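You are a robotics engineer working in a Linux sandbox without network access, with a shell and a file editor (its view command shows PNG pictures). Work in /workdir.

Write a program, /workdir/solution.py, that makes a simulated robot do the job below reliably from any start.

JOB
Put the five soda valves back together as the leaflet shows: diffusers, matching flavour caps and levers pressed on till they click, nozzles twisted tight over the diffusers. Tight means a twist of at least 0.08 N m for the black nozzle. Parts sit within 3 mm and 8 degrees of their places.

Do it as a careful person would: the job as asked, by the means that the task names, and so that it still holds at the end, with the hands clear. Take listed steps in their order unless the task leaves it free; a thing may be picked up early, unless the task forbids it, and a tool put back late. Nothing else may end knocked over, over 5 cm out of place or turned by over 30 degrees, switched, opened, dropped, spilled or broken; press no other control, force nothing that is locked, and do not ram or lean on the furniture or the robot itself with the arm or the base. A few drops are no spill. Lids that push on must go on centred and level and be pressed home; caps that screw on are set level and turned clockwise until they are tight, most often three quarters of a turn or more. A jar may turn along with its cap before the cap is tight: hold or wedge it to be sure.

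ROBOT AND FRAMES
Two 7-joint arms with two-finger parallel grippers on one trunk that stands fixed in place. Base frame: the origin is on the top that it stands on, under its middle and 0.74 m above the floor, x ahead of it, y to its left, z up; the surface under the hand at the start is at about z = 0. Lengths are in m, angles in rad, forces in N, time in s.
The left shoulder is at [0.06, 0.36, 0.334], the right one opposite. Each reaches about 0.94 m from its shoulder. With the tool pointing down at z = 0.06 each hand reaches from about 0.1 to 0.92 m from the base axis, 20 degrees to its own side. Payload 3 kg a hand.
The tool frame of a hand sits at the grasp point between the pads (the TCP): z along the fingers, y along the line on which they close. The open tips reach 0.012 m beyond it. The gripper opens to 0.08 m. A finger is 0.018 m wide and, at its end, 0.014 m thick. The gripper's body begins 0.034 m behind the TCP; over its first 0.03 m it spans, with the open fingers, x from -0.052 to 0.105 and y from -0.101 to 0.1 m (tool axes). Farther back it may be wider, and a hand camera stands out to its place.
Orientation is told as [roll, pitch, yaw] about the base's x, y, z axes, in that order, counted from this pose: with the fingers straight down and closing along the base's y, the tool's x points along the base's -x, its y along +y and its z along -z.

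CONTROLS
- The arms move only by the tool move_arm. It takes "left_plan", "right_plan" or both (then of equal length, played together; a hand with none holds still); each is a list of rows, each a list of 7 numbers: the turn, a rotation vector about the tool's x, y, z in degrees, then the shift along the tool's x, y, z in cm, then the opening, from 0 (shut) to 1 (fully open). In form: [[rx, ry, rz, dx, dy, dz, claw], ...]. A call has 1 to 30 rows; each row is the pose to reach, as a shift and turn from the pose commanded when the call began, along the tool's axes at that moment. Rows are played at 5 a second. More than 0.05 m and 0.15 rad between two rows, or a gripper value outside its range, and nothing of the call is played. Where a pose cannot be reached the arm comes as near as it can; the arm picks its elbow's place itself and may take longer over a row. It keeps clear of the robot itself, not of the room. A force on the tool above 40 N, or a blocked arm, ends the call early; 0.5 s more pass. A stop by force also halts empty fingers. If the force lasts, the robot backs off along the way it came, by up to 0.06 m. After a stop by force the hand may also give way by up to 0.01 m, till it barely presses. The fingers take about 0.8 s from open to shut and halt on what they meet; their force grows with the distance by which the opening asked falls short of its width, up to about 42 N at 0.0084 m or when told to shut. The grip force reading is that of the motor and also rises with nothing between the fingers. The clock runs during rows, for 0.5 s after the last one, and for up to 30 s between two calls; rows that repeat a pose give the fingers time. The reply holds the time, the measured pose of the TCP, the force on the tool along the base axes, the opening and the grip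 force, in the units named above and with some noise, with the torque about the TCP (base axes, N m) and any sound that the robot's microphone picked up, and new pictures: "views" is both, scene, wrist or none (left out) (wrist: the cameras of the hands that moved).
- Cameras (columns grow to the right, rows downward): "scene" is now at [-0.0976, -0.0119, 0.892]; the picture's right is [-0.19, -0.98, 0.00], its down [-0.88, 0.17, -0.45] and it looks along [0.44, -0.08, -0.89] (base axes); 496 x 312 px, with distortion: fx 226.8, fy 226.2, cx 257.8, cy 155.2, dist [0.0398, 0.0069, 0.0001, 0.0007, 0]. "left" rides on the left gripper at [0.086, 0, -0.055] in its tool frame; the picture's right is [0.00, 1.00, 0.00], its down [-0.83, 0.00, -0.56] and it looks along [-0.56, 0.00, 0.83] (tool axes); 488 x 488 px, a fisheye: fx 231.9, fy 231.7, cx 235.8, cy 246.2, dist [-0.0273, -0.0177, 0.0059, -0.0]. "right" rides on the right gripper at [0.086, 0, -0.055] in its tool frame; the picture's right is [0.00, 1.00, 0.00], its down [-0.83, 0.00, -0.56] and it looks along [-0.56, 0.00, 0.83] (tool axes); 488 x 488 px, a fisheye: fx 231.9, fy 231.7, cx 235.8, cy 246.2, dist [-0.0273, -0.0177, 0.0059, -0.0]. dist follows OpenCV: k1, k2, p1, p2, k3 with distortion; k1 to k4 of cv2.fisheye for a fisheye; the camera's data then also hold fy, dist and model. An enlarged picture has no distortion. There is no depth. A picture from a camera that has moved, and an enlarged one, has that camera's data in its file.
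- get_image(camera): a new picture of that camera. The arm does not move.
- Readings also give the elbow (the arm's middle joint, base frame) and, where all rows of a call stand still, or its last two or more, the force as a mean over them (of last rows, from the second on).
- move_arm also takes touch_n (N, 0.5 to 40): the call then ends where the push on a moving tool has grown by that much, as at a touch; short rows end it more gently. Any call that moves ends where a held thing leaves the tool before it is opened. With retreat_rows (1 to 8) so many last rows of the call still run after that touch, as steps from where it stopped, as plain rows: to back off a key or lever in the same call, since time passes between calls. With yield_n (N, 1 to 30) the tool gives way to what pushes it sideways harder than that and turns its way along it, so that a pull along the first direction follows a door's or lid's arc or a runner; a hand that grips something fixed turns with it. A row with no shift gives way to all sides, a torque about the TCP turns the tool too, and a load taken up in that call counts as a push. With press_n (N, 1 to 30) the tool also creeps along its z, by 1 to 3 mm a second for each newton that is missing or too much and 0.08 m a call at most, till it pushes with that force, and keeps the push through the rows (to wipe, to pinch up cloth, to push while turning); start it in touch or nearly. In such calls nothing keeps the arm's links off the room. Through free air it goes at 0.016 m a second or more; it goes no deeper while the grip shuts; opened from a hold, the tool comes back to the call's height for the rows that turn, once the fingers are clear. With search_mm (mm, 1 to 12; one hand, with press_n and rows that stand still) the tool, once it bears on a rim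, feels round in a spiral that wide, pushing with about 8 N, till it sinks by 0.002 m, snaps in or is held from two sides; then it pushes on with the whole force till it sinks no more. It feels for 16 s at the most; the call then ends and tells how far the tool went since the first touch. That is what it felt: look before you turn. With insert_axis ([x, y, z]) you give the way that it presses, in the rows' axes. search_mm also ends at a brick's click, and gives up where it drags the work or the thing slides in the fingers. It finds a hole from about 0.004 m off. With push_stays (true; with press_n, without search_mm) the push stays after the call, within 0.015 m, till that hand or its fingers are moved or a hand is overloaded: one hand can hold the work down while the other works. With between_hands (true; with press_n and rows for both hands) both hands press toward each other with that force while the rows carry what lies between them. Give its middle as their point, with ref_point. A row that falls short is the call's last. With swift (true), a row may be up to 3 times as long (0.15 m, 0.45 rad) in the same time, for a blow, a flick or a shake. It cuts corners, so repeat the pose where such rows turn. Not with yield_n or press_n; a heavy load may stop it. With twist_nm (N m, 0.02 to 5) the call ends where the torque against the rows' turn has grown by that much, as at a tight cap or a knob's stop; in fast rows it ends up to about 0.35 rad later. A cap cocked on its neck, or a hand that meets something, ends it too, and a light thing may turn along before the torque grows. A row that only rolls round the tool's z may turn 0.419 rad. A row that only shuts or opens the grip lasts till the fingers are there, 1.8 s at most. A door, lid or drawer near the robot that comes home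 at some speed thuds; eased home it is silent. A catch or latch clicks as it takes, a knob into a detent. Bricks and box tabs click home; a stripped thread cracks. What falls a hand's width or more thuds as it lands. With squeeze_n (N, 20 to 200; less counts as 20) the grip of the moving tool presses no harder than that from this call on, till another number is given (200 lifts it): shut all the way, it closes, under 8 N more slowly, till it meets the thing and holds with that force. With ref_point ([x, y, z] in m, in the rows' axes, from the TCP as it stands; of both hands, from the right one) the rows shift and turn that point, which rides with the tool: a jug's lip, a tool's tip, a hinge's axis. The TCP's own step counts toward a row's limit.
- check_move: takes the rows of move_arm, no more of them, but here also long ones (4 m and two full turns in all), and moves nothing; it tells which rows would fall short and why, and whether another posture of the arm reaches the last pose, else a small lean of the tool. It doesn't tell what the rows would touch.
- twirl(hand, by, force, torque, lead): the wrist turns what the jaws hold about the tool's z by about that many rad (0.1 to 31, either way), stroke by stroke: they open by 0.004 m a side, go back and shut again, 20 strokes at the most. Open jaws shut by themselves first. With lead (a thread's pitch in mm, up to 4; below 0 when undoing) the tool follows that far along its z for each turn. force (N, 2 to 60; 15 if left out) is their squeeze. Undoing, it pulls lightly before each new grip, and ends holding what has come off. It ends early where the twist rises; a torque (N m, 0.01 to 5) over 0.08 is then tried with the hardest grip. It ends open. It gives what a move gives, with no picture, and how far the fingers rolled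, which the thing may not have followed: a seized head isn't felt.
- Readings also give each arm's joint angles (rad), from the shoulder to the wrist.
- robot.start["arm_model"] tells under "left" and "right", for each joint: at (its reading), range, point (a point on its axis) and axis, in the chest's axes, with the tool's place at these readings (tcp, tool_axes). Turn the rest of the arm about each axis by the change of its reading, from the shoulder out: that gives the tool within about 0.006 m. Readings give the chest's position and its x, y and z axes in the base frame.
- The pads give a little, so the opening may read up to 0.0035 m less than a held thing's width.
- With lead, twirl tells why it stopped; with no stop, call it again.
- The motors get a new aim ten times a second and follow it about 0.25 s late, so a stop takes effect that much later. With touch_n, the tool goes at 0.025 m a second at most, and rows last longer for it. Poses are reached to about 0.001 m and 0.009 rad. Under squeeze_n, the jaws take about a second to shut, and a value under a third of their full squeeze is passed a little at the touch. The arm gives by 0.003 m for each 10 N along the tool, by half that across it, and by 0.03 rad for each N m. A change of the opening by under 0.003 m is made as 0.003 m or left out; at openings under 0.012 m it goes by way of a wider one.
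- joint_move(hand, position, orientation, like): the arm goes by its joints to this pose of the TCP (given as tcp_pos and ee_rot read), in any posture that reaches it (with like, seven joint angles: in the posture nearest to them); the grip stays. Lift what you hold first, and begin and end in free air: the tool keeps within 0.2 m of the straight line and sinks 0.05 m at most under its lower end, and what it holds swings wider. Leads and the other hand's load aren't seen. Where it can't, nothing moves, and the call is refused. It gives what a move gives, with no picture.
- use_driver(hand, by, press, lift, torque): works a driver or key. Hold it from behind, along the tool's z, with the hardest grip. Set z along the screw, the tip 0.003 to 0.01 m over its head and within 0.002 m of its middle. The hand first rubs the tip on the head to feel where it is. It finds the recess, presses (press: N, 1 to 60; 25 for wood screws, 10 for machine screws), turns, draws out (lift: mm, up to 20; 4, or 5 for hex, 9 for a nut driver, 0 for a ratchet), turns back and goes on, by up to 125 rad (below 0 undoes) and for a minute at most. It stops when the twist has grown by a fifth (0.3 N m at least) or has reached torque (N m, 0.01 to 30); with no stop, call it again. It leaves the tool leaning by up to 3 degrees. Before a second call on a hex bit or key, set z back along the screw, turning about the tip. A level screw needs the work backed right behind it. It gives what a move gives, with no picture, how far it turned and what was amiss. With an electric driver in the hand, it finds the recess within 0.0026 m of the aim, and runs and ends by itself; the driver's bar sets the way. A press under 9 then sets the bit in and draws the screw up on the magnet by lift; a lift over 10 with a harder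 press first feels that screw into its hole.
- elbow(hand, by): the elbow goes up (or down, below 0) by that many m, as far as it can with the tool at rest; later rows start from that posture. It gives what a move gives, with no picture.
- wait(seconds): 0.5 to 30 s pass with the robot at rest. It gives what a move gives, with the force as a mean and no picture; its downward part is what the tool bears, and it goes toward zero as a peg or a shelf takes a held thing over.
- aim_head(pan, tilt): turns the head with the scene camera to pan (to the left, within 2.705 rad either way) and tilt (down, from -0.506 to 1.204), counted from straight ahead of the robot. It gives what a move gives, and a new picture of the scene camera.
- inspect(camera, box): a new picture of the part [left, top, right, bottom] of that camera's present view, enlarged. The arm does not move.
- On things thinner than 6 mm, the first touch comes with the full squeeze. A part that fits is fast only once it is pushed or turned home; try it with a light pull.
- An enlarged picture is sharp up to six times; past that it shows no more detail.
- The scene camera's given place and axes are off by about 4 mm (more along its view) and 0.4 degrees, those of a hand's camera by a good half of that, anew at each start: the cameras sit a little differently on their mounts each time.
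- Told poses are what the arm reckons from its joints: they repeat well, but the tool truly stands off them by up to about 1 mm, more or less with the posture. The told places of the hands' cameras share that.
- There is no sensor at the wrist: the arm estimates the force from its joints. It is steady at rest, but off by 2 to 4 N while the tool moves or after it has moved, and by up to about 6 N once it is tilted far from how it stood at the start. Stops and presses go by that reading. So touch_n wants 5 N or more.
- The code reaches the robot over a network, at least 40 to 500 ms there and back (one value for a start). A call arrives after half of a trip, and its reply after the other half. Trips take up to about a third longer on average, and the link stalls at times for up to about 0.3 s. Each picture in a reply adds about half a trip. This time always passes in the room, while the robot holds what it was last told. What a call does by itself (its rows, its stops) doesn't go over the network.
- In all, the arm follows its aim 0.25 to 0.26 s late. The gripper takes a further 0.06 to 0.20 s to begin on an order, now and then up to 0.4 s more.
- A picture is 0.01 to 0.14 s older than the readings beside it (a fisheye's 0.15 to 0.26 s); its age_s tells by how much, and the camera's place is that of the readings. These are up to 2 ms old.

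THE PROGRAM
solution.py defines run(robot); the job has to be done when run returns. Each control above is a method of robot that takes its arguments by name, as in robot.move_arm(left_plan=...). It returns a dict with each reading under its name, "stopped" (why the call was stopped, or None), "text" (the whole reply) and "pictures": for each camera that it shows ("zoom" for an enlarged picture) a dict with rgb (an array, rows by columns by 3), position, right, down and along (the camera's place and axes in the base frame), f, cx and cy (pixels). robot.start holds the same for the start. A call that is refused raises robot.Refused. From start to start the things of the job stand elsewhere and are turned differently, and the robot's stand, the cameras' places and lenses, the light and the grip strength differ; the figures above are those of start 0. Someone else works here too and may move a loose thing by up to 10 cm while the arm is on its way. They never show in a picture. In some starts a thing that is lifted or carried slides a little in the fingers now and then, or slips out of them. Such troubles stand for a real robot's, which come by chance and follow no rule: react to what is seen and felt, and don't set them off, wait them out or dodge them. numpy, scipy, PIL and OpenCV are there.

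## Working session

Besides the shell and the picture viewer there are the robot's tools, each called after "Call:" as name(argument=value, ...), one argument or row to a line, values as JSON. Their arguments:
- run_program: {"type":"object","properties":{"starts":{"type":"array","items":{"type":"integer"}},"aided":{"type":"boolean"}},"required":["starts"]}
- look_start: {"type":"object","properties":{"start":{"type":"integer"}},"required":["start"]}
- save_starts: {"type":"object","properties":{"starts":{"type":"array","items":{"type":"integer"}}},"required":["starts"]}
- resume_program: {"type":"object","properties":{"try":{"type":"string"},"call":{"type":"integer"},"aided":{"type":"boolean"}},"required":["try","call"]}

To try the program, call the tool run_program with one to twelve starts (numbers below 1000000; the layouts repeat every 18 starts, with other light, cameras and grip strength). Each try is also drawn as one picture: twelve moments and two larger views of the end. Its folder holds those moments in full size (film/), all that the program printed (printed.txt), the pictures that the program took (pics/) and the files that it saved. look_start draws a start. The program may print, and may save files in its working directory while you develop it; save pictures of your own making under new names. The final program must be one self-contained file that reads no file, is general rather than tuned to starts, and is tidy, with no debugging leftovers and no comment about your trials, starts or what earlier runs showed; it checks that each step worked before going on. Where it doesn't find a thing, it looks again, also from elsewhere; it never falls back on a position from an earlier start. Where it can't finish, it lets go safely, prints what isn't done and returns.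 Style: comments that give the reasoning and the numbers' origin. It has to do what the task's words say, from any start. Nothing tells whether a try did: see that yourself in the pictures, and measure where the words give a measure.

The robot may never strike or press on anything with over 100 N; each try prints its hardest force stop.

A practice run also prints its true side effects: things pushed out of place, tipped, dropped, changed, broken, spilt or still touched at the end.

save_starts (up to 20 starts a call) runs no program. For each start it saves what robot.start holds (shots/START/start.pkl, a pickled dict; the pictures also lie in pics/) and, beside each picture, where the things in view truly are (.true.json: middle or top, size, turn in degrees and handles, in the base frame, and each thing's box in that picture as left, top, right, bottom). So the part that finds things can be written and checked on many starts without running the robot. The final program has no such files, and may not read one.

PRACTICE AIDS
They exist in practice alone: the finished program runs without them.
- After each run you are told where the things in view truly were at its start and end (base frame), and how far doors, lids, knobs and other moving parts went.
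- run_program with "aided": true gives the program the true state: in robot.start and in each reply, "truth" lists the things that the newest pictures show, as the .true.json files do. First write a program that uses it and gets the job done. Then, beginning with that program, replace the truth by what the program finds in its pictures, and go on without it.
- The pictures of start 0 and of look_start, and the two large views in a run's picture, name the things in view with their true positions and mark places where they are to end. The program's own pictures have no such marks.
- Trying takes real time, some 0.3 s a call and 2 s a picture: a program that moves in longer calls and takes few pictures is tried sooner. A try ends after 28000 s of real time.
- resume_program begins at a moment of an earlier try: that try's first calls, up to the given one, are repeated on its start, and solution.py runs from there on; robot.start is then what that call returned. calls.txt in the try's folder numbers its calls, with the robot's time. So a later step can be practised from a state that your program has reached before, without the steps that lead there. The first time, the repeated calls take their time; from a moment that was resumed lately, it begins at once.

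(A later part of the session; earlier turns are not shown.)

View /tmp/ends_035.png

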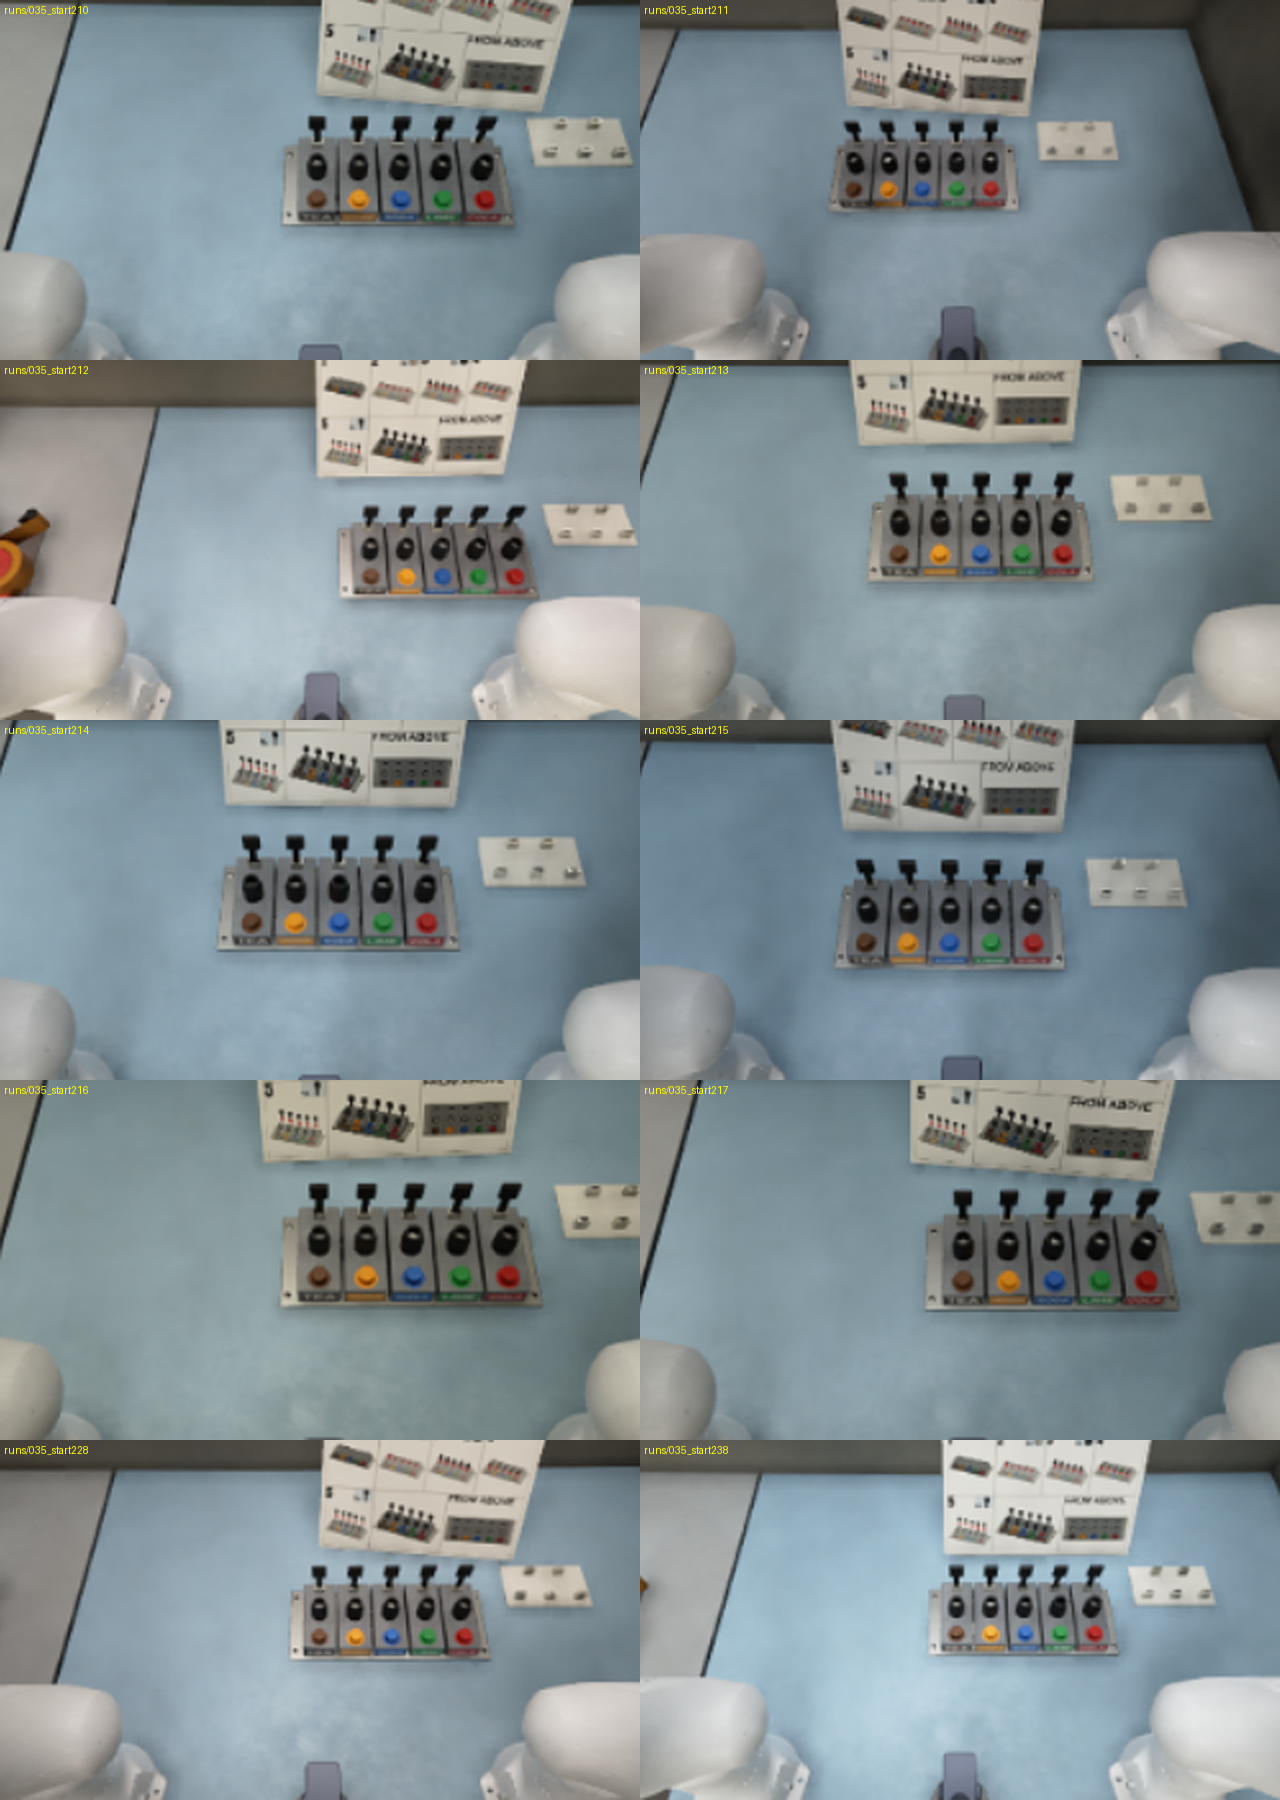

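```bash
cd /workdir; for d in 034_start207 034_start209 035_start211 035_start228; do echo == $d; awk 'NF>4' runs/$d/calls.txt | cut -c1-160 | sed 's/[0-9.]\+/N/g' | sort | uniq -c | sort -rn | head; done; cat src/e_job.py
```

```text
== 034_start207
== 034_start209
== 035_start211
== 035_start228

# ------------------------------------------------------------------------------------ the job

MOST_TRIES = 12         # of one step
MOST_STEPS = 30         # for the five parts of a kind; a fallen one takes up to six more
LIGHT_PUSH = 6          # just clear of the 2 to 4 N by which the force reading is off
BUMP = 12               # a push that ends a move near things; the reading may be off by up to 6 N
FIRM_PUSH = 28          # push fits take up to 24 N, and the reading may be 4 N high
SEARCHES = (4, 6, 9)    # mm; how widely the hand feels for a seat, try by try
TIGHT = 0.22            # N m; well over the 0.08 asked for, as the twist is only estimated
PLAIN = 0.7             # the share of its edges that an upright part shows at the least
SURE = 0.5              # the share of a part's edges that has to show for it to be there
LIKELY = 0.36           # or, if it was heard or felt there; an empty seat yields up to a third


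@dataclass
class Fitting:
    """A part that has been brought to its seat, but is not yet seen to be home."""
    arm: Arm
    seat: tuple         # kind and valve
    fast: bool = False  # it has clicked, or the twist has risen


class Job:
    def __init__(self, robot):
        self.robot = robot
        self.arms = [Arm(robot, 'left'), Arm(robot, 'right')]
        self.scene = None
        self.blocks = {}        # the block's frame as each arm reckons it
        self.fitting = None
        self.tours = 0
        self.first_survey = None    # its pictures and parts
        self.unknown = []       # parts that have turned up at a new place, and may have fallen

    def run(self):
        self.get_to_know_the_place()
        for kind in ORDER:
            for _ in range(MOST_STEPS):
                if not self.scene.open_valves(kind) and not self.fitting:
                    break
                self.persist(self.next_step, kind)
            else:
                raise Setback(f'no headway with the {kind.name}s')
        self.persist(self.rest, *self.arms)

    def persist(self, step, *arguments):
        """After a setback the hands are taken out of the way, and the step begins with a new look."""
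        for tries in range(1, MOST_TRIES + 1):
            try:
                if tries > 1:
                    self.withdraw()
                    self.survey()
                step(*arguments)
                return
            except Setback as setback:
                if tries == MOST_TRIES:
                    raise
                print(f'Looking again: {setback}')

    def give_up(self):
        """Leave the hands empty and clear, and tell what is left to do."""
        if not self.scene:
            print('Not done: any of the valves.')
            return
        with suppress(Setback):
            self.withdraw()
        for arm in self.arms:
            with suppress(Setback):
                if arm.load:
                    self.lower_and_let_go(arm)
        for kind in ORDER:
            for valve in self.scene.open_valves(kind):
                print(f'Not done: the {kind.name} of the {self.scene.flavours[valve]} valve.')
        if self.fitting:
            self.report_doubt()

    def report_doubt(self):
        kind, valve = self.fitting.seat
        print(f'Not sure: the {kind.name} of the {self.scene.flavours[valve]} valve may not be fast.')

    # Getting about

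    def travel(self, arm, goal):
        """Go to a pose through free air, with 0.02 to spare if there is such a way."""
        if way_out := arm.gate(arm.angles):
            arm.move(way_out, touch_n=BUMP)
        if abs(arm.angles[2]) > 0.6:        # twirling swivels the elbow away from where ways begin
            arm.call(self.robot.elbow, hand=arm.name, by=0.3)
        way_in = arm.gate(arm.posture(goal)) if arm.posture(goal) is not None else None
        # The other arm's shoulder housing turns with it, so all the room that it can sweep is avoided.
        obstacles = self.scene.obstacles() + [cylinder(*arm.other_shoulder[:2], 0.14, (0.24, 0.44))]
        refused = set()
        for height, way in ((height, way) for spare in (0.02, 0.006) for height, way in arm.ways(way_in or goal)
                            if height not in refused and is_clear(arm, way, obstacles, spare)):
            with suppress(Barred):
                arm.swing(way, way_in or goal)
                break
            refused.add(height)
        else:
            raise Barred(f'the {arm.name} arm finds no clear way')
        if way_in:
            arm.move(goal, touch_n=BUMP)

    def approach(self, arm, tools):
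        """Hover over the first of the poses that the arm can really get to; gives that pose."""
        for tool in tools[:10]:
            arm.barred.append(tool)     # unless all goes well
            with suppress(Barred):
                self.travel(arm, hover(tool))
                if arm.accepts([raised(tool, LIFT), tool]):
                    return arm.barred.pop()
        raise Barred(f'the {arm.name} arm does not get there')

    def rest(self, *arms):
        for arm in arms:
            if not arm.resting:
                self.travel(arm, arm.rest)

    def make_room_for(self, arm):
        self.rest(*(other for other in self.arms if other is not arm))

    def withdraw(self):
        """Get out from among the things, put down what is held and go to rest."""
        for arm in self.arms:
            if not arm.resting:
                with suppress(Setback):
                    if arm.tool.origin[2] < LEVER.seat + LEVER.height + LIFT:
                        self.back_off(arm)
                if arm.load:
                    self.put_away(arm)
                self.rest(arm)

    # Looking

    def overview(self):
        """Enlarged pictures from the resting hands: each of its own side and of the middle."""
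        pictures = []
        for arm in self.arms:
            if arm.opening < FULL_GAP:
                arm.set_fingers(FULL_GAP)
            for ys in ((0.05, 0.75), (-0.3, 0.3)):
                corners = list(itertools.product((0.02, 0.75), arm.side * np.array(ys), [0]))
                pictures.append(arm.enlarge(corners))
        return pictures

    def tour(self):
        """More pictures, from lower down and from other places each time."""
        self.tours += 1
        pictures, shift = [], about_z(2.0 * self.tours) @ [0.05, 0, 0]
        for arm in self.arms:
            for x, y in ((0.33, 0.45), (0.55, 0.4), (0.33, 0.1)):
                spot = shift + [x, arm.side * y, 0]
                with suppress(Barred):
                    self.travel(arm, Frame(spot + 0.38 * UP, arm.rest.axes))
                    pictures.append(arm.enlarge(spot + box(*2 * [(-0.28, 0.28)], (0, 0)).box_corners()))
            self.rest(arm)
        return pictures

    def head_view(self):
        """The two halves of the table from the head, which sees more of its rim than the hands do."""
        wide = Picture(self.robot.aim_head(pan=0, tilt=1.05)['pictures']['scene'])
        return [Picture(enlarged(self.robot, 'scene', wide, list(itertools.product((0.05, 0.8), ys, [0]))))
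                for ys in ((-0.1, 0.75), (-0.75, 0.1))]

    def get_to_know_the_place(self):
        """Find the furniture, calibrate both cameras on the block and map the parts."""
        for arm in self.arms:
            # Nothing is mapped yet, so the hands first rise well over the leaflet's 0.28.
            arm.move(raised(arm.tool, 0.42 - arm.tool.origin[2]))
        pictures = []
        for ahead, inward in ((0, 0), (0.12, 0), (0.06, 0.12)):
            for arm in self.arms:
                lookout = level(ahead, -arm.side * inward) @ arm.rest
                arm.swing([arm.angles, arm.posture(lookout)], lookout)
            pictures += self.overview()
            try:
                self.scene = Scene(*find_furniture(pictures, self.head_view()))
                break
            except Setback as setback:
                print(f'Looking again: {setback}')
        else:
            raise Setback('the work place is not as expected')
        self.map_parts(pictures)
        for arm in self.arms:
            self.persist(self.calibrate, arm)
        self.scene.flavours = ring_flavours(self.overview(), self.scene.block)
        self.persist(self.survey)

    def calibrate(self, arm):
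        """Look at the rings from different heights, and turned as far as the wrist goes."""
        scene, pictures = self.scene, []
        for yaw, height in ((-70, 0.07), (0, 0.13), (0, 0.05), (80, 0.07), (155, 0.1)):
            axes = tool_axes(-arm.side * np.radians(yaw))
            with suppress(Barred):
                self.approach(arm, [scene.block @ Frame(np.array([x, y, height]), axes)
                                    for y in sorted(VALVE_YS, key=abs) for x in (CAP.row, 0)])
                pictures.append(arm.look())
        if len(pictures) < 3:
            raise Setback(f'the {arm.name} arm does not get over the block')
        arm.trim, block, support = calibrate(pictures, scene.block, scene.things())
        self.blocks[arm] = block
        if support < SURE:
            raise Setback(f'the {arm.name} camera does not show the rings well enough')
        scene.block = level(*block.origin[:2], 0, heading(block.axes[:, 0]))
        self.rest(arm)

    def survey(self):
        """Map the loose parts; if one is missing or seems out of reach, look from elsewhere too."""
        scene, pictures = self.scene, self.overview()
        known = [part for part in scene.loose if part not in self.unknown]
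        self.map_parts(pictures)
        if scene.caution < 1 or scene.missing():
            scene.doubted.clear()
            self.map_parts(pictures + self.tour())
        # From high up all parts seem to stand, so what a close look has shown of them is kept.
        twins = {part: part.twin_among(known) for part in scene.loose}
        scene.loose = [twin if twin and twin.tilt != UPRIGHT else part for part, twin in twins.items()]
        self.unknown = [part for part, twin in twins.items() if not twin and not part.in_rack]
        self.first_survey = self.first_survey or (pictures, list(scene.loose))

    def map_parts(self, pictures):
        """Parts are sought by their colours and, if that fails, by what has changed on the table."""
        def trusted(parts):
            return [part for part in parts if not part.twin_among(scene.doubted)]

        scene = self.scene
        low, high = scene.table
        cells = grid(*zip(low + 0.02, high - 0.02))
        scene.rack = locate(pictures, cells, RACK_PATTERN)[0]
        scene.loose = trusted(find_levers(pictures, scene.rack))
        sought = [(kind, colour) for kind, colour in dict.fromkeys(scene.missing()) if kind is not LEVER]
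        scene.loose += trusted(find_parts(pictures, cells, sought, scene.things()))
        if scene.missing() and self.first_survey:
            before, parts = self.first_survey
            solids = [solid for part in (*parts, *scene.loose, *scene.fitted.values()) for solid in part.solids()]
            plates = [BLOCK_BODY.within(scene.block), RACK_PLATE.within(scene.rack)]
            spots = find_changes(before, pictures, grid(*zip(low, high)), plates, scene.furniture(), solids)
            for kind, colour in scene.missing():
                strays = (Part(kind, colour, spot).resting(spot, LYING if kind is LEVER else UPRIGHT) for spot in spots)
                scene.loose += trusted(stray for stray in strays if not stray.twin_among(scene.loose))[:1]

    def look_over(self, part):
        """Examine a part from the lowest place above it that a hand gets to."""
        for rise, pitch in itertools.product((0.02, 0.06, 0.1), np.radians([0, 24, 48])):
            point = part.middle + rise * UP
            tools = turned(Frame(point, tool_axes(0, pitch)), point, 12)
            options = {arm: ranked(arm, tools, FULL_GAP, self.scene.obstacles(), FULL_GAP) for arm in self.arms}
            arm = min(self.arms, key=lambda arm: options[arm][1])
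            if options[arm][0]:
                self.make_room_for(arm)
                self.approach(arm, options[arm][0])
                self.examine(arm, part)
                break
        self.unknown.remove(part)

    def examine(self, arm, part):
        """Put the map right by a close look at a loose part; gives the part as it really rests."""
        scene, screens = self.scene, self.scene.things(without=part)
        # The picture has room for the part to lie any way round its middle.
        picture = arm.close_up(part, 0.065 if part.kind is LEVER and not part.in_rack else 0.015)
        seen, support = fit_resting(picture, part, screens)
        if part in self.unknown or (support < PLAIN and not part.in_rack):
            seen, support = fit_fallen(picture, part, screens)
        if support < SURE:
            scene.doubted.append(part)
            raise Barred(f'the {part.name} is not where it was')
        scene.loose[scene.loose.index(part)] = seen
        return seen

    # Handling

    def next_step(self, kind):
        """Finish the part that is on its way home, or else move one more."""
        scene = self.scene
        if self.fitting:
            self.reach_for_fitting()
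            self.secure()
            return
        for part in [part for other in ORDER for part in scene.wanted(other) if part in self.unknown]:
            self.look_over(part)
        transfer = plan(scene, self.arms, kind)
        if not transfer:        # the next try may use any pose again, and pass things more closely
            for arm in self.arms:
                arm.barred.clear()
            scene.caution = max(scene.caution - 0.25, 0.25)
            raise Barred(f'no {kind.name} is in view and in reach')
        arm = transfer.arm
        self.make_room_for(arm)
        if not self.pick(arm, transfer.part, transfer.grips):
            return
        scene.caution = 1.0
        if transfer.valve is None:
            self.set_down(arm, transfer.target)
        else:
            self.fit(arm, transfer.valve)
            self.secure()

    def pick(self, arm, part, tools):
        """Tells whether the part is in the hand; if not, it rests otherwise than was planned for."""
        opening = opening_for(part, tools[0])
        arm.set_fingers(opening)
        grip = self.approach(arm, tools)
        seen = self.examine(arm, part)
        if np.linalg.norm(seen.axis - part.axis) > 0.1 or np.linalg.norm(seen.middle - part.middle) > 0.007:
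            return False
        turn = heading(seen.axis) - heading(part.axis) if part.tilt == LYING else 0.0
        grip = level(*seen.middle, turn) @ level(*-part.middle) @ grip
        if not arm.accepts([raised(grip, LIFT), grip]):
            return False
        arm.move(raised(grip, LIFT))
        arm.move(grip, touch_n=BUMP)
        if seen.middle[2] - seen.bottom < 0.005:
            arm.press(LIGHT_PUSH)       # a lever lies so flat that the tips have to be right down
        arm.set_fingers(0.0)
        # The pads centre the part and turn it square to them; along them it stays where it is.
        load = centred(seen, Frame(arm.tool.origin, grip.axes))
        # The pads give, so the opening reads up to 0.0035 under the width.
        narrowest, widest = load.width - 0.0045, load.width + 0.002
        if seen.tilt == LYING:      # it may turn between the pads, or they may meet it a little farther along
            narrowest, widest = min(load.width, 2 * seen.kind.radius, seen.kind.height) - 0.0045, widest + 0.002
        if not narrowest < arm.gap < widest:
            arm.set_fingers(opening)
            raise Setback(f'the fingers missed the {part.name}')
        arm.load, arm.source = load, seen.frame
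        self.scene.loose.remove(seen)
        if seen.in_rack:
            self.scene.sockets.append(seen.frame)
        self.leave(arm)
        return True

    def leave(self, arm, **options):
        """Rise to the hovering pose."""
        # After a push the arm's aim lies some mm deeper than the hand, and the rows count from it.
        way = [raised(arm.tool, LIFT * share) for share in (0.2, 0.55, 1)] + [hover(arm.tool)]
        arm.follow(way, slack=0.015, **options)

    def back_off(self, arm):
        """Leave with the held part, unless it holds fast where it is."""
        if arm.load and arm.play([raised(arm.tool, 0.012)], touch_n=BUMP)['stopped']:
            self.let_go(arm)
        self.leave(arm, touch_n=BUMP)

    def carry(self, arm, target):
        """Hover with the held part over its target; gives the pose that would put it there."""
        tools, _ = ranked(arm, placings(arm.load, target), arm.load.width, self.scene.obstacles())
        return self.approach(arm, tools)

    def measure_seat(self, arm, kind, valve):
        screens = self.scene.things() + (arm.held.solids() if arm.load else [])
        return fit_block(arm.look(), self.blocks[arm], screens) @ seat_of(kind, valve)

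    def aim(self, arm, target):
        """See how the part lies in the fingers by now; gives the pose that puts it on the target."""
        part, _ = fit_held(arm.close_up(arm.held, 0.008), arm.held, arm.tool)
        arm.load = part.within(arm.tool.inverse())
        # A round part may face any way, so the hand turns by the least that sets its axis right.
        axes = Rotation.from_rotvec(np.cross(part.axis, target.axes[:, 2])).as_matrix() @ part.frame.axes
        return (target if part.kind is LEVER else Frame(target.origin, axes)) @ arm.load.frame.inverse()

    def let_go(self, arm):
        load, arm.load = arm.load, None
        arm.set_fingers(load.width + SPARE)

    def lower_and_let_go(self, arm):
        height = np.inf
        while arm.tool.origin[2] < height - 0.01:       # till something bears the part
            height = arm.tool.origin[2]
            arm.press(LIGHT_PUSH, rows=16)
        self.let_go(arm)
        self.leave(arm)

    def set_down(self, arm, target):
        """Put the held part on the table or, a lever, into a socket of the rack."""
        # Finger tips that were right down on the table need their clearance back for the way.
        over = self.carry(arm, raised(target, TIP_CLEARANCE))
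        target = raised(over, -TIP_CLEARANCE) @ arm.load.frame
        part = replace(arm.load, frame=target)
        home = self.aim(arm, target)
        if not part.in_rack:
            arm.move(raised(home, LIFT), touch_n=BUMP)
            x, y, _ = target.origin if part.tilt == UPRIGHT else part.middle
            part = part.resting(level(x, y, part.bottom, heading(part.axis)), part.tilt, part.on_edge)
        elif all(self.feel_in(arm, home, SOCKET_DEPTH, search) < 0.008 for search in SEARCHES):
            raise Setback(f'the {part.name} does not go back into the rack')
        self.lower_and_let_go(arm)
        self.scene.loose.insert(0, part)

    def put_away(self, arm):
        """Rid the hand of a part that does not go on, so that it can be gripped anew."""
        load, obstacles = arm.load, self.scene.obstacles()
        targets = [landing(load, spot) for spot in free_spots(self.scene, [arm], load) if load.kind is not LEVER]
        self.set_down(arm, next((target for target in targets
                                 if ranked(arm, placings(load, target), load.width, obstacles)[0]), arm.source))

    def fit(self, arm, valve):
        """Bring the held part to its seat, put it on and let go of it."""
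        scene, load, kind = self.scene, arm.load, arm.load.kind
        self.carry(arm, scene.seat(kind, valve))
        for search in SEARCHES:
            seat = self.measure_seat(arm, kind, valve)
            home = self.aim(arm, seat)
            if kind is not LEVER and seat.inward(home.origin)[2] > kind.grip + 0.009:
                raise Setback(f'the {load.name} has slid to the very tips of the fingers')
            # From here on the part may be on its seat, whatever else happens.
            scene.fitted[kind, valve] = replace(load, frame=seat)
            self.fitting = Fitting(arm, (kind, valve))
            if self.put_on(arm, home, search):
                self.fitting.fast = kind is not NOZZLE
                self.let_go(arm)
                self.leave(arm)
            else:
                self.back_off(arm)
            if not arm.load:
                return
        raise Setback(f'the {load.name} does not go on')

    def feel_in(self, arm, home, depth, search):
        """Lower the held part onto its pin or into its slot, which it meets this far above home,
        and feel round if it rests on the rim. Tells how far in it has gone."""
        def sunk():
            return depth - (arm.tool.origin - home.origin)[2]

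        arm.move(raised(home, LIFT + 0.003), slack=0.01, touch_n=BUMP)
        arm.settle(raised(home, depth + 0.005), touch_n=BUMP)
        arm.press(LIGHT_PUSH, rows=10)
        if sunk() < depth / 3:      # up to there it may only be on the chamfer
            arm.press(10, search_mm=search)
        return sunk()

    def put_on(self, arm, home, search):
        """Tells whether the held part has clicked home or, a nozzle, stands on its thread."""
        kind, clicks = arm.load.kind, arm.clicks
        sunk = self.feel_in(arm, home, kind.mouth - kind.seat, search)
        if kind is NOZZLE:
            return sunk > -0.004
        if arm.held.bottom > kind.seat + 0.004:
            arm.press(LIGHT_PUSH + 2, rows=8)
        return (arm.held.bottom < kind.mouth - 0.001 or arm.clicks > clicks) and self.press_home(arm, clicks)

    def secure(self):
        """Look at the part on its seat, and twist or push it till it is fast and right down."""
        scene, fitting = self.scene, self.fitting
        for _ in range(4):
            seen = self.look_at_fitting()
            part = scene.fitted[fitting.seat]
            if fitting.fast and seen.bottom - part.bottom < 0.003:
                break
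            fitting.fast |= self.tighten() if part.kind is NOZZLE else self.push_home(fitting.arm, seen, part)
            self.leave(fitting.arm)
        else:
            self.report_doubt()
        self.fitting = None

    def look_at_fitting(self):
        """The part as it stands on its seat. If it does not show, the hand looks from elsewhere."""
        scene, fitting = self.scene, self.fitting
        for again in (False, True):
            if again:
                self.reach_for_fitting()
            part = scene.fitted[fitting.seat]
            seen, support = fit_seated(fitting.arm.close_up(part, 0.01), part, scene.things(without=part))
            if support >= (LIKELY if fitting.fast else SURE):
                return seen
        del scene.fitted[fitting.seat]
        self.fitting = None
        raise Setback(f'the {part.name} is not on its seat')

    def reach_for_fitting(self):
        """Hover upright over the part that is being fitted; gives the pose to grip it in. The
        other hand takes over where the one that brought the part only gets there leaning."""
        scene, fitting = self.scene, self.fitting
        part = scene.fitted[fitting.seat]
        point, width = part.frame.outward(UP * (part.kind.grip + 0.004)), 2 * part.kind.radius
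        tools = {arm: ranked(arm, turned(Frame(point, tool_axes(0)), point, 12), width, scene.obstacles(part))[0]
                 for arm in self.arms}
        arm = fitting.arm = max(self.arms, key=lambda arm: (bool(tools[arm]), arm is fitting.arm))
        self.make_room_for(arm)
        arm.set_fingers(width + SPARE)
        grip = self.approach(arm, tools[arm])
        seat = self.measure_seat(arm, *fitting.seat)
        scene.fitted[fitting.seat] = replace(part, frame=seat)
        return level(*seat.origin - part.frame.origin) @ grip

    def tighten(self):
        """Twist the nozzle on; tells whether it has stood the full torque."""
        grip, arm = self.reach_for_fitting(), self.fitting.arm
        arm.settle(grip, touch_n=BUMP)
        # It sinks by about 0.003 in three quarters of a turn, and twice that turn is allowed for.
        reply = arm.call(self.robot.twirl, hand=arm.name, by=9, force=30, torque=TIGHT, lead=4)
        arm.set_fingers(2 * NOZZLE.radius + SPARE)
        return 'torque asked for' in (reply['stopped'] or '')

    def push_home(self, arm, seen, part):
        """Push on its top with the tips of the shut fingers."""
        clicks, point = arm.clicks, seen.frame.outward(UP * (seen.kind.height + 0.014))
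        arm.set_fingers(0.0)
        tools, _ = ranked(arm, turned(Frame(point, tool_axes(0)), point, 4), 0.0, self.scene.obstacles(part))
        arm.move(self.approach(arm, tools), touch_n=BUMP)
        arm.press(LIGHT_PUSH)
        return self.press_home(arm, clicks)

    def press_home(self, arm, clicks):
        """Push harder step by step till one more click is heard; tells whether it was."""
        for force in (16, 22, FIRM_PUSH):
            arm.press(force)
            if arm.clicks > clicks:
                break
        # The arm gives under a push, so its aim lies deeper than the hand; this takes that back.
        arm.press(LIGHT_PUSH)
        return arm.clicks > clicks


def run(robot):
    job = Job(robot)
    try:
        job.run()
    except (Setback, robot.Refused) as setback:
        print(f'Giving up: {setback}')
        job.give_up()
```

```bash
cd /workdir; cat src/c_arm.py
```

```text
# ----------------------------------------------------------------------------------- the arms

FULL_GAP = 0.08
ROW_SHIFT, ROW_TURN = 0.04, 0.135       # a little under what one row may hold
# From the arm model. The elbow stands beside the axes of upper arm and forearm, and the wrist
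# behind the TCP and beside the tool's axis.
UPPER_ARM, FOREARM, ELBOW_ASIDE, WRIST_BACK, WRIST_ASIDE = 0.316, 0.384, 0.0825, 0.207, 0.088
JOINT_LEVERS = (0.8, 0.8, 0.55, 0.55, 0.25, 0.25, 0.11)     # how far the hand may be from each axis
# In legs this short, a move by the joints stays near the straight line and so keeps its posture.
LONGEST_LEG = 6 * (0.8,) + (1.5,)
OPEN_LANE = 0.35        # the x that is equally far from the shoulders and the leaflet
BALL_RADIUS = 0.065     # a row of such balls covers the housings of wrist, forearm and elbow
# The robot keeps a wrist this far from the other arm's shoulder. Between the two figures, the
# elbow has to give way, which it does along rows but not in a move by the joints.
NEAREST_TO_SHOULDER, CLEAR_OF_SHOULDER = 0.172, 0.22


def tool_axes(yaw, pitch=0.0):
    """Fingers down. A pitch above 0 tilts them toward the camera's side and lifts the camera."""
    return about_z(yaw) @ np.diag([-1.0, 1.0, -1.0]) @ about_y(pitch)


def raised(frame, height):
    return level(z=height) @ frame


def backed(tool, length):
    return tool @ level(z=-length)


def turn_of(axes):
    return Rotation.from_matrix(axes).as_rotvec()


def corner(a, b, opposite):
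    """The angle between two sides of a triangle."""
    return np.arccos((a ** 2 + b ** 2 - opposite ** 2) / (2 * a * b))


def rows_needed(start, end):
    step = start.inverse() @ end
    return max(np.linalg.norm(step.origin) / ROW_SHIFT, np.linalg.norm(turn_of(step.axes)) / ROW_TURN)


def shares(count):
    """Equal steps up to 1, at least this many of them."""
    return np.linspace(0, 1, int(count) + 2)[1:]


class Arm:
    """One arm with its hand and camera."""

    def __init__(self, robot, name):
        self.robot, self.name = robot, name
        self.side = 1 if name == 'left' else -1
        model = robot.start['arm_model'][name]
        self.shoulder = np.add(robot.start['chest position'], model['point'][0])
        self.other_shoulder = self.shoulder * [1, -1, 1]
        self.senses = np.resize([-self.side, 1], 7)     # the two arms count their turns mirrored
        # Some of each range is kept in hand, and the elbow is never stretched straight.
        low, high = np.transpose(model['range'])
        self.ranges = (low + [0.3, 0.1, 0.1, 0.8, 0.2, 0.2, 0.12],
                       high - [0.3, 0.1, 0.1, 0.015, 0.2, 0.1, 0.12])
        # From here its camera sees its half of the table, and the other arm passes underneath.
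        self.rest = Frame(self.shoulder + [0.25, 0, 0.286], tool_axes(0, np.radians(22)))
        self.reading = robot.start
        self.opening = FULL_GAP
        self.trim = np.zeros(6)
        self.clicks = 0
        self.first_tool = self.tool
        self.load = None        # the part in the fingers, in the tool's frame
        self.source = None      # and where it was taken from
        self.barred = []        # poses that it has failed to get to

    @property
    def tool(self):
        turn = Rotation.from_euler('xyz', self.reading[f'{self.name}_ee_rot']).as_matrix()
        return Frame(np.array(self.reading[f'{self.name}_tcp_pos']), turn @ tool_axes(0))

    @property
    def angles(self):
        return np.array(self.reading[f'{self.name}_joint angles'])

    @property
    def gap(self):
        return self.reading[f'{self.name}_finger_gap']

    @property
    def held(self):
        return self.load.within(self.tool)

    @property
    def resting(self):
        return np.linalg.norm(self.tool.origin - self.rest.origin) < 0.01

    # Where it can go

    def links(self, angles):
        """The frames of elbow, wrist and tool for these joint angles."""
        bearing, lean, swivel, bend, twist, nod, roll = angles * self.senses
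        elbow = (level(*self.shoulder, bearing) @ tilted(lean)
                 @ level(0, 0, UPPER_ARM, swivel) @ level(ELBOW_ASIDE) @ tilted(bend))
        wrist = elbow @ level(-ELBOW_ASIDE, 0, FOREARM, twist) @ tilted(nod)
        return elbow, wrist, wrist @ level(-WRIST_ASIDE, 0, WRIST_BACK, roll)

    def balls(self, angles):
        """The middles of the balls that stand for the arm behind the hand."""
        elbow, wrist, tool = self.links(angles)
        # The elbow's wide housing counts where it stands farther out than any work place has to
        # allow for. To the trunk it gives way by itself.
        housing = elbow.outward([[0, -0.055, 0], [0, 0.055, 0], [-ELBOW_ASIDE, 0, 0.09]])
        return np.vstack([tool.outward(np.outer([-0.16, -0.21, -0.26], UP)),
                          np.linspace(wrist.origin, elbow.origin, 8),
                          housing[np.abs(housing[:, 1]) > 0.49]])

    def off_other_shoulder(self, angles):
        return np.hypot(*(self.balls(angles) - self.other_shoulder)[:, :2].T).min()

    def gate(self, angles):
        """For a posture hard by the other shoulder, a pose farther out and higher up; else None."""
        tool, lack = self.links(angles)[2], CLEAR_OF_SHOULDER - self.off_other_shoulder(angles)
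        out = np.r_[unit((tool.origin - self.other_shoulder)[:2]), 1]
        return level(*(lack + 0.025) * out) @ tool if lack > 0 else None

    def posture(self, tool):
        """The joint angles that reach a pose with the elbow straight up, or None."""
        upper, fore = np.hypot([UPPER_ARM, FOREARM], ELBOW_ASIDE)
        upper_kink, fore_kink = np.arctan2(ELBOW_ASIDE, [UPPER_ARM, FOREARM])
        across, z = unit(np.cross(UP, tool.origin - self.shoulder)), tool.axes[:, 2]
        if in_plane := abs(z @ across) < 0.015:     # it leans sideways by no more than a pose's error
            z = z - (z @ across) * across
        flange = tool.origin - WRIST_BACK * z - self.shoulder
        wrist = flange - WRIST_ASIDE * unit(np.cross(z, across))
        for _ in range(12):
            length = np.linalg.norm(wrist)
            if not 0.1 < length < upper + fore:
                return None
            lean = np.arccos(wrist[2] / length) - corner(upper, length, fore) - upper_kink
            bend = np.pi - corner(upper, fore, length) + upper_kink + fore_kink
            axes = about_z(heading(wrist)) @ about_y(lean + bend)
            # The wrist stands on the side from which the forearm comes, and that depends on it.
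            before, wrist = wrist, flange - WRIST_ASIDE * unit(axes[:, 2] - (axes[:, 2] @ z) * z)
            if in_plane or np.linalg.norm(wrist - before) < 0.0003:
                break
        else:
            return None
        twist = 0.0 if in_plane else heading(z @ axes)
        hand = (axes @ about_z(twist)).T @ tool.axes
        nod, roll = np.arctan2(hand[0, 2], hand[2, 2]), np.arctan2(hand[1, 0], hand[1, 1])
        low, high = self.ranges
        angles = self.senses * [heading(before), lean, 0, bend, twist, nod, roll]
        angles = low + (angles - low) % (2 * np.pi)
        # A nearly straight wrist would have to whirl round to keep up a sideways lean.
        return angles if (angles < high).all() and (in_plane or nod > 0.2) else None

    def was_barred_from(self, tool):
        return any(rows_needed(tool, other) < 0.5 for other in self.barred)

    def posture_above(self, tool, height, drift):
        """Over a pose, and by the drift toward the open lane between the trunk and the leaflet;
        at the ends of the arm's range, a little turned or farther out or in."""
        x, _, z = tool.origin
        tool = level(np.clip(OPEN_LANE - x, -drift, drift), 0, max(height - z, 0)) @ tool
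        out = unit((tool.origin - self.shoulder)[:2])
        postures = (self.posture(level(*shift * out) @ tool @ level(yaw=roll))
                    for roll in (0, 0.2, -0.2) for shift in (0, 0.02, -0.02, 0.05, -0.05, -0.1))
        return next((angles for angles in postures if angles is not None), None)

    def ways(self, goal):
        """Lists of postures that lead up, across and down to a pose, the lowest way first. The
        hand turns on the way across or, where there is no room for that, before or after it."""
        end = self.posture(goal)
        # The heights take a hand or its load over nozzles, levers and leaflet; with 0 it stays as low as it is.
        for drift, height in itertools.product((0.0, 0.1), (0.13, 0.17, 0.24, 0.33, 0.42, 0.0)):
            up, down = (self.posture_above(tool, height, drift) for tool in (self.tool, goal))
            if all(angles is not None for angles in (up, down, end)):
                for turn in (up, np.r_[up[:6], down[6]], np.r_[down[:6], up[6]]):
                    yield height, [self.angles, up, turn, down, end]

    def rows(self, way):
        """The argument of move_arm for a list of poses."""
        steps = [self.tool.inverse() @ pose for pose in way]
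        return {f'{self.name}_plan': [
            np.r_[np.degrees(turn_of(step.axes)), 100 * step.origin, self.opening / FULL_GAP].tolist()
            for step in steps]}

    def accepts(self, way):
        """The robot's own verdict, which also knows its body and the other arm."""
        return 'fall short' not in self.robot.check_move(**self.rows(way))['text']

    # Moving

    def call(self, control, **arguments):
        """Every reply is checked for a click and for a load that has gone."""
        try:
            self.reading = control(**arguments)
        except self.robot.Refused as refusal:
            raise Barred(f'the {self.name} arm refused: {refusal}') from refusal
        self.clicks += any(sound in str(self.reading.get('heard')) for sound in ('snap', 'click'))
        if self.load and self.gap < 0.002:
            lost, self.load = self.load, None
            raise Setback(f'the {lost.name} slipped out of the fingers')
        return self.reading

    def swing(self, postures, goal):
        """Go by the joints. Along rows the elbow would wander outward as the hand turns."""
        stops = []
        for start, end in itertools.pairwise(postures):
            change = np.abs(end - start)
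            if change.max() > 0.04:     # a smaller one is made along with the next leg
                stops += [start + share * (end - start) for share in shares((change / LONGEST_LEG).max())]
        stops = [postures[0], *stops[:-1], postures[-1]]
        for start, end in itertools.pairwise(stops):
            tool = goal if end is stops[-1] else self.links(end)[2]
            orientation = Rotation.from_matrix(tool.axes @ tool_axes(0)).as_euler('xyz')
            self.call(self.robot.joint_move, hand=self.name, position=tool.origin.tolist(),
                      orientation=orientation.tolist(), like=end.tolist())
            if self.reading['stopped']:
                raise Setback(self.reading['stopped'])
            if np.linalg.norm(self.links(self.angles)[0].origin - self.links(end)[0].origin) > 0.05:
                raise Barred(f'the {self.name} elbow has not come to the planned place')
        # The arm follows 0.25 s late, and a picture is as much older than its readings.
        self.call(self.robot.wait, seconds=0.5)

    def play(self, way, **options):
        return self.call(self.robot.move_arm, **self.rows(way), **options)

    def follow(self, way, slack=0.005, **options):
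        """A row at rest ends a way, so that the reading tells where the next one begins."""
        reply = self.play(way + way[-1:], **options)
        if reply['stopped'] or np.linalg.norm(self.tool.origin - way[-1].origin) > slack:
            raise Setback(reply['stopped'] or f'the {self.name} arm fell short')

    def move(self, goal, **options):
        """Go straight to a pose."""
        start = self.tool
        step = start.inverse() @ goal
        self.follow([start @ Frame(s * step.origin, Rotation.from_rotvec(s * turn_of(step.axes)).as_matrix())
                     for s in shares(rows_needed(start, goal))], **options)

    def settle(self, goal, **options):
        """One move ends up to about 1 mm off; moving by what is left gets nearer."""
        for _ in range(3):
            self.move(goal, **options)
            if np.hypot(*(self.tool.origin - goal.origin)[:2]) < 0.0005:
                break

    def set_fingers(self, opening):
        self.opening = opening
        self.play([self.tool])

    def press(self, force, rows=4, **options):
        """Push straight down, however the hand is tilted."""
        down = (-self.tool.axes[2]).tolist()
        return self.play(rows * [self.tool], press_n=force, insert_axis=down, **options)

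    # Looking

    def picture(self, data):
        # The pads give, so the fingers stand a little wider than the reading says.
        hand = [solid.within(self.tool) for solid in hand_solids(self.gap + 0.001)]
        return Picture(data, self.trim, hand[:HAND_IN_VIEW])

    def look(self):
        return self.picture(self.robot.get_image(camera=self.name)['pictures'][self.name])

    def enlarge(self, points):
        """The camera rides on the hand, so its very first view serves to aim an enlarged one."""
        wide = Picture(self.robot.start['pictures'][self.name])
        points = self.first_tool.outward(self.tool.inward(points))
        return self.picture(enlarged(self.robot, self.name, wide, points))

    def close_up(self, part, around):
        return self.enlarge(np.vstack([solid.box_corners(around) for solid in part.solids()]))
```

```bash
cd /workdir; cat src/z_debug.py; cat tools/ev.sh tools/ctx.sh; for d in runs/03[23]_*; do grep -l "passed its limit" $d/trace.txt 2>/dev/null; done
```

```text
# ================= DEBUG HOOKS (development only)
import pickle as _pk, time as _t, traceback as _tb
np.set_printoptions(precision=4, suppress=True, linewidth=200)
_LOG = []; _S = {'n': 0, 'truth': None, 'clock': 0, 't0': _t.time()}
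def _say(*a):
    with open('trace.txt', 'a') as f: print(f"[{_S['n']} {_S['clock']:.0f}s]", *a, file=f)
class _Spy:
    def __init__(s, robot): s._r = robot; s.start = robot.start; s.Refused = robot.Refused
    def __getattr__(s, name):
        def call(**kw):
            try: r = getattr(s._r, name)(**kw); _S['n'] += 1
            except s.Refused as e: _say('  REFUSED', name, kw.get('position'), str(e)[:300]); raise
            if r.get('truth'): _S['truth'] = r['truth']
            _S['clock'] = r.get('clock', _S['clock'])
            h = kw.get('hand') or next((k[:-5] for k in kw if k.endswith('_plan')), None)
            if name == 'check_move':
                if 'short' in r['text']: _say('  CHECK', r['text'][:260])
            elif h and 'clock' in r:
                extra = [l[:200] for l in r['text'].split('\n') if not l.startswith(('clock', 'left_', 'right_', 'chest', 'head pan', 'left joints', 'right joints', 'stops so'))]
                _say('   .', name[:5], h[0], {k: v for k, v in kw.items() if not k.endswith(('_plan', 'axis', 'hand', 'position', 'orientation', 'like'))} or '', *[r[h + k] for k in ('_tcp_pos', '_ee_rot', '_contact_force', '_finger_gap')], 'j3', r[h + '_joint angles'][2], 'el', r[h + '_elbow'][2], extra or '', r['stopped'] if name == 'twirl' else '')
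            return r
        return call
def _near(part):
    T = [t for t in _S['truth'] or [] if t['name'].endswith(part.kind.name)]
    if not T: return ''
    mid = part.frame.outward(UP * part.kind.height / 2); t = min(T, key=lambda t: np.linalg.norm(mid - t['centre']))
    return f"vs truth {np.round((mid - t['centre']) * 1000, 1)} tilt {t['tilt']} {t['name']}"
def _wrap(name, tell):
    old = globals()[name]
    def new(*a, **k):
        if _S.get('in'): return old(*a, **k)
        t = _t.time(); _S['in'] = name == 'fit_fallen'; r = old(*a, **k); _S['in'] = False; _LOG.append((name, _S['n'], _freeze(a), _freeze(r), _S['truth'])); _say(name, tell(a, r), '%.1fs' % (_t.time() - t)); return r
    globals()[name] = new
def _freeze(x):
    if isinstance(x, Picture):
        d = dict(x.data); key = id(x.data['rgb'])
        d['rgb'] = _S.setdefault(key, (x.data['rgb'], cv2.imencode('.png', np.asarray(x.data['rgb']))[1]))[1]
        step = x.told.inverse() @ x.camera
        return ('@Picture', d, np.r_[step.origin, turn_of(step.axes)], _freeze(x.screens))
    if isinstance(x, Frame): return ('@Frame', x.origin, x.axes)
    if isinstance(x, Solid): return ('@Solid', _freeze(x.frame), x.half, x.margin, x.rounding)
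    if isinstance(x, Kind): return ('@Kind', x.name)
    if isinstance(x, Part): return ('@Part', _freeze(x.kind), x.colour, _freeze(x.frame))
    if isinstance(x, Scene): return ('@Scene', _freeze(vars(x)))
    if isinstance(x, (Arm, Transfer)): return None
    if isinstance(x, dict): return {_freeze(k): _freeze(v) for k, v in x.items()}
    if isinstance(x, (list, tuple)): return type(x)(_freeze(v) for v in x)
    if isinstance(x, np.ndarray) and x.ndim == 3: return ('@grid', x[0, 0], x[-1, -1])
    return x
for _n in [n for n in globals() if n in ('fit_resting', 'fit_held', 'fit_seated', 'fit_fallen')]:
    _wrap(_n, lambda a, r: f"{r[0].name} {r[0].middle} sup {r[1]:.2f} moved {np.round((r[0].middle - a[1].middle) * 1000, 1)} axis {r[0].axis.round(2)} {_near(r[0])}")
_wrap('fit_block', lambda a, r: np.round((r.origin - a[1].origin) * 1000, 2))
_wrap('calibrate', lambda a, r: f"{len(a[0])} views trim {r[0]} block {r[1].origin} {heading(r[1].axes[:, 0]):.4f} sup {r[2]:.2f}")
_wrap('locate', lambda a, r: f"{r[0].origin} {heading(r[0].axes[:, 0]):.3f} {r[1]:.2f}")
_wrap('table_bounds', lambda a, r: r)
_wrap('ring_flavours', lambda a, r: r)
_wrap('find_parts', lambda a, r: [f"{p.name} {p.middle[:2].round(3)}" for p in r])
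_wrap('find_levers', lambda a, r: [p.middle[:2].round(3) for p in r])
_wrap('plan', lambda a, r: r and f"{r.part.name} {r.part.middle[:2]} {r.arm.name} valve {r.valve} to {r.target.origin} grips {len(r.grips)} pitch {np.degrees(np.arcsin(r.grips[0].axes[2,0])):.0f} cost {r.cost:.2f}")
_run = run
def print(*a, _p=print, **k):
    _p(*a, **k)
    if 'file' not in k: _say('PRINT', *a)
def run(robot):
    try: _run(_Spy(robot))
    finally:
        _pk.dump(_LOG, open('log.pkl', 'wb')); print('calls', _S['n'], 'clock', _S['clock'], 'real %.0f' % (_t.time() - _S['t0']))
#!/bin/sh
# ev.sh run [fromcall tocall]: the events of a run
awk -v a=${2:-0} -v b=${3:-99999} '{n=substr($1,2)+0} n>=a && n<=b' /workdir/runs/$1/trace.txt | grep -E "PRINT|DROPPED|valve None|plan None|fit_fallen|REFUSED" | sed -E 's/ [0-9]+s\]/]/; s/Looking again: //; s/(black|white) //g; s/ (cup lever|[a-z]+ flavour cap)//; s/valve None //; s/  +/ /g; s/\[ /[/g; s/ [0-9.]+s$//; s/moved \[[^]]*\] //; s/([0-9]\.[0-9]{3})[0-9]/\1/g' | cut -c1-${W:-140}
#!/bin/sh
# ctx.sh run nth-PRINT before after
L=$(grep -n "PRINT" /workdir/runs/$1/trace.txt | sed -n "$2p" | cut -d: -f1)
sed -n "$((L-$3)),$((L+${4:-0}))p" /workdir/runs/$1/trace.txt | sed -E "s/; the commanded pose is now the measured one//; s/stopped in row [0-9]+ \((left|right) hand\): //; s/the (left|right) tool went since the first touch/went/; s/, or is held from two sides//; s/ el [0-9.]+//; s/   +/ /g; s/, / /g" | cut -c1-${W:-200}
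runs/032_start86/trace.txt
runs/033_start85/trace.txt
```

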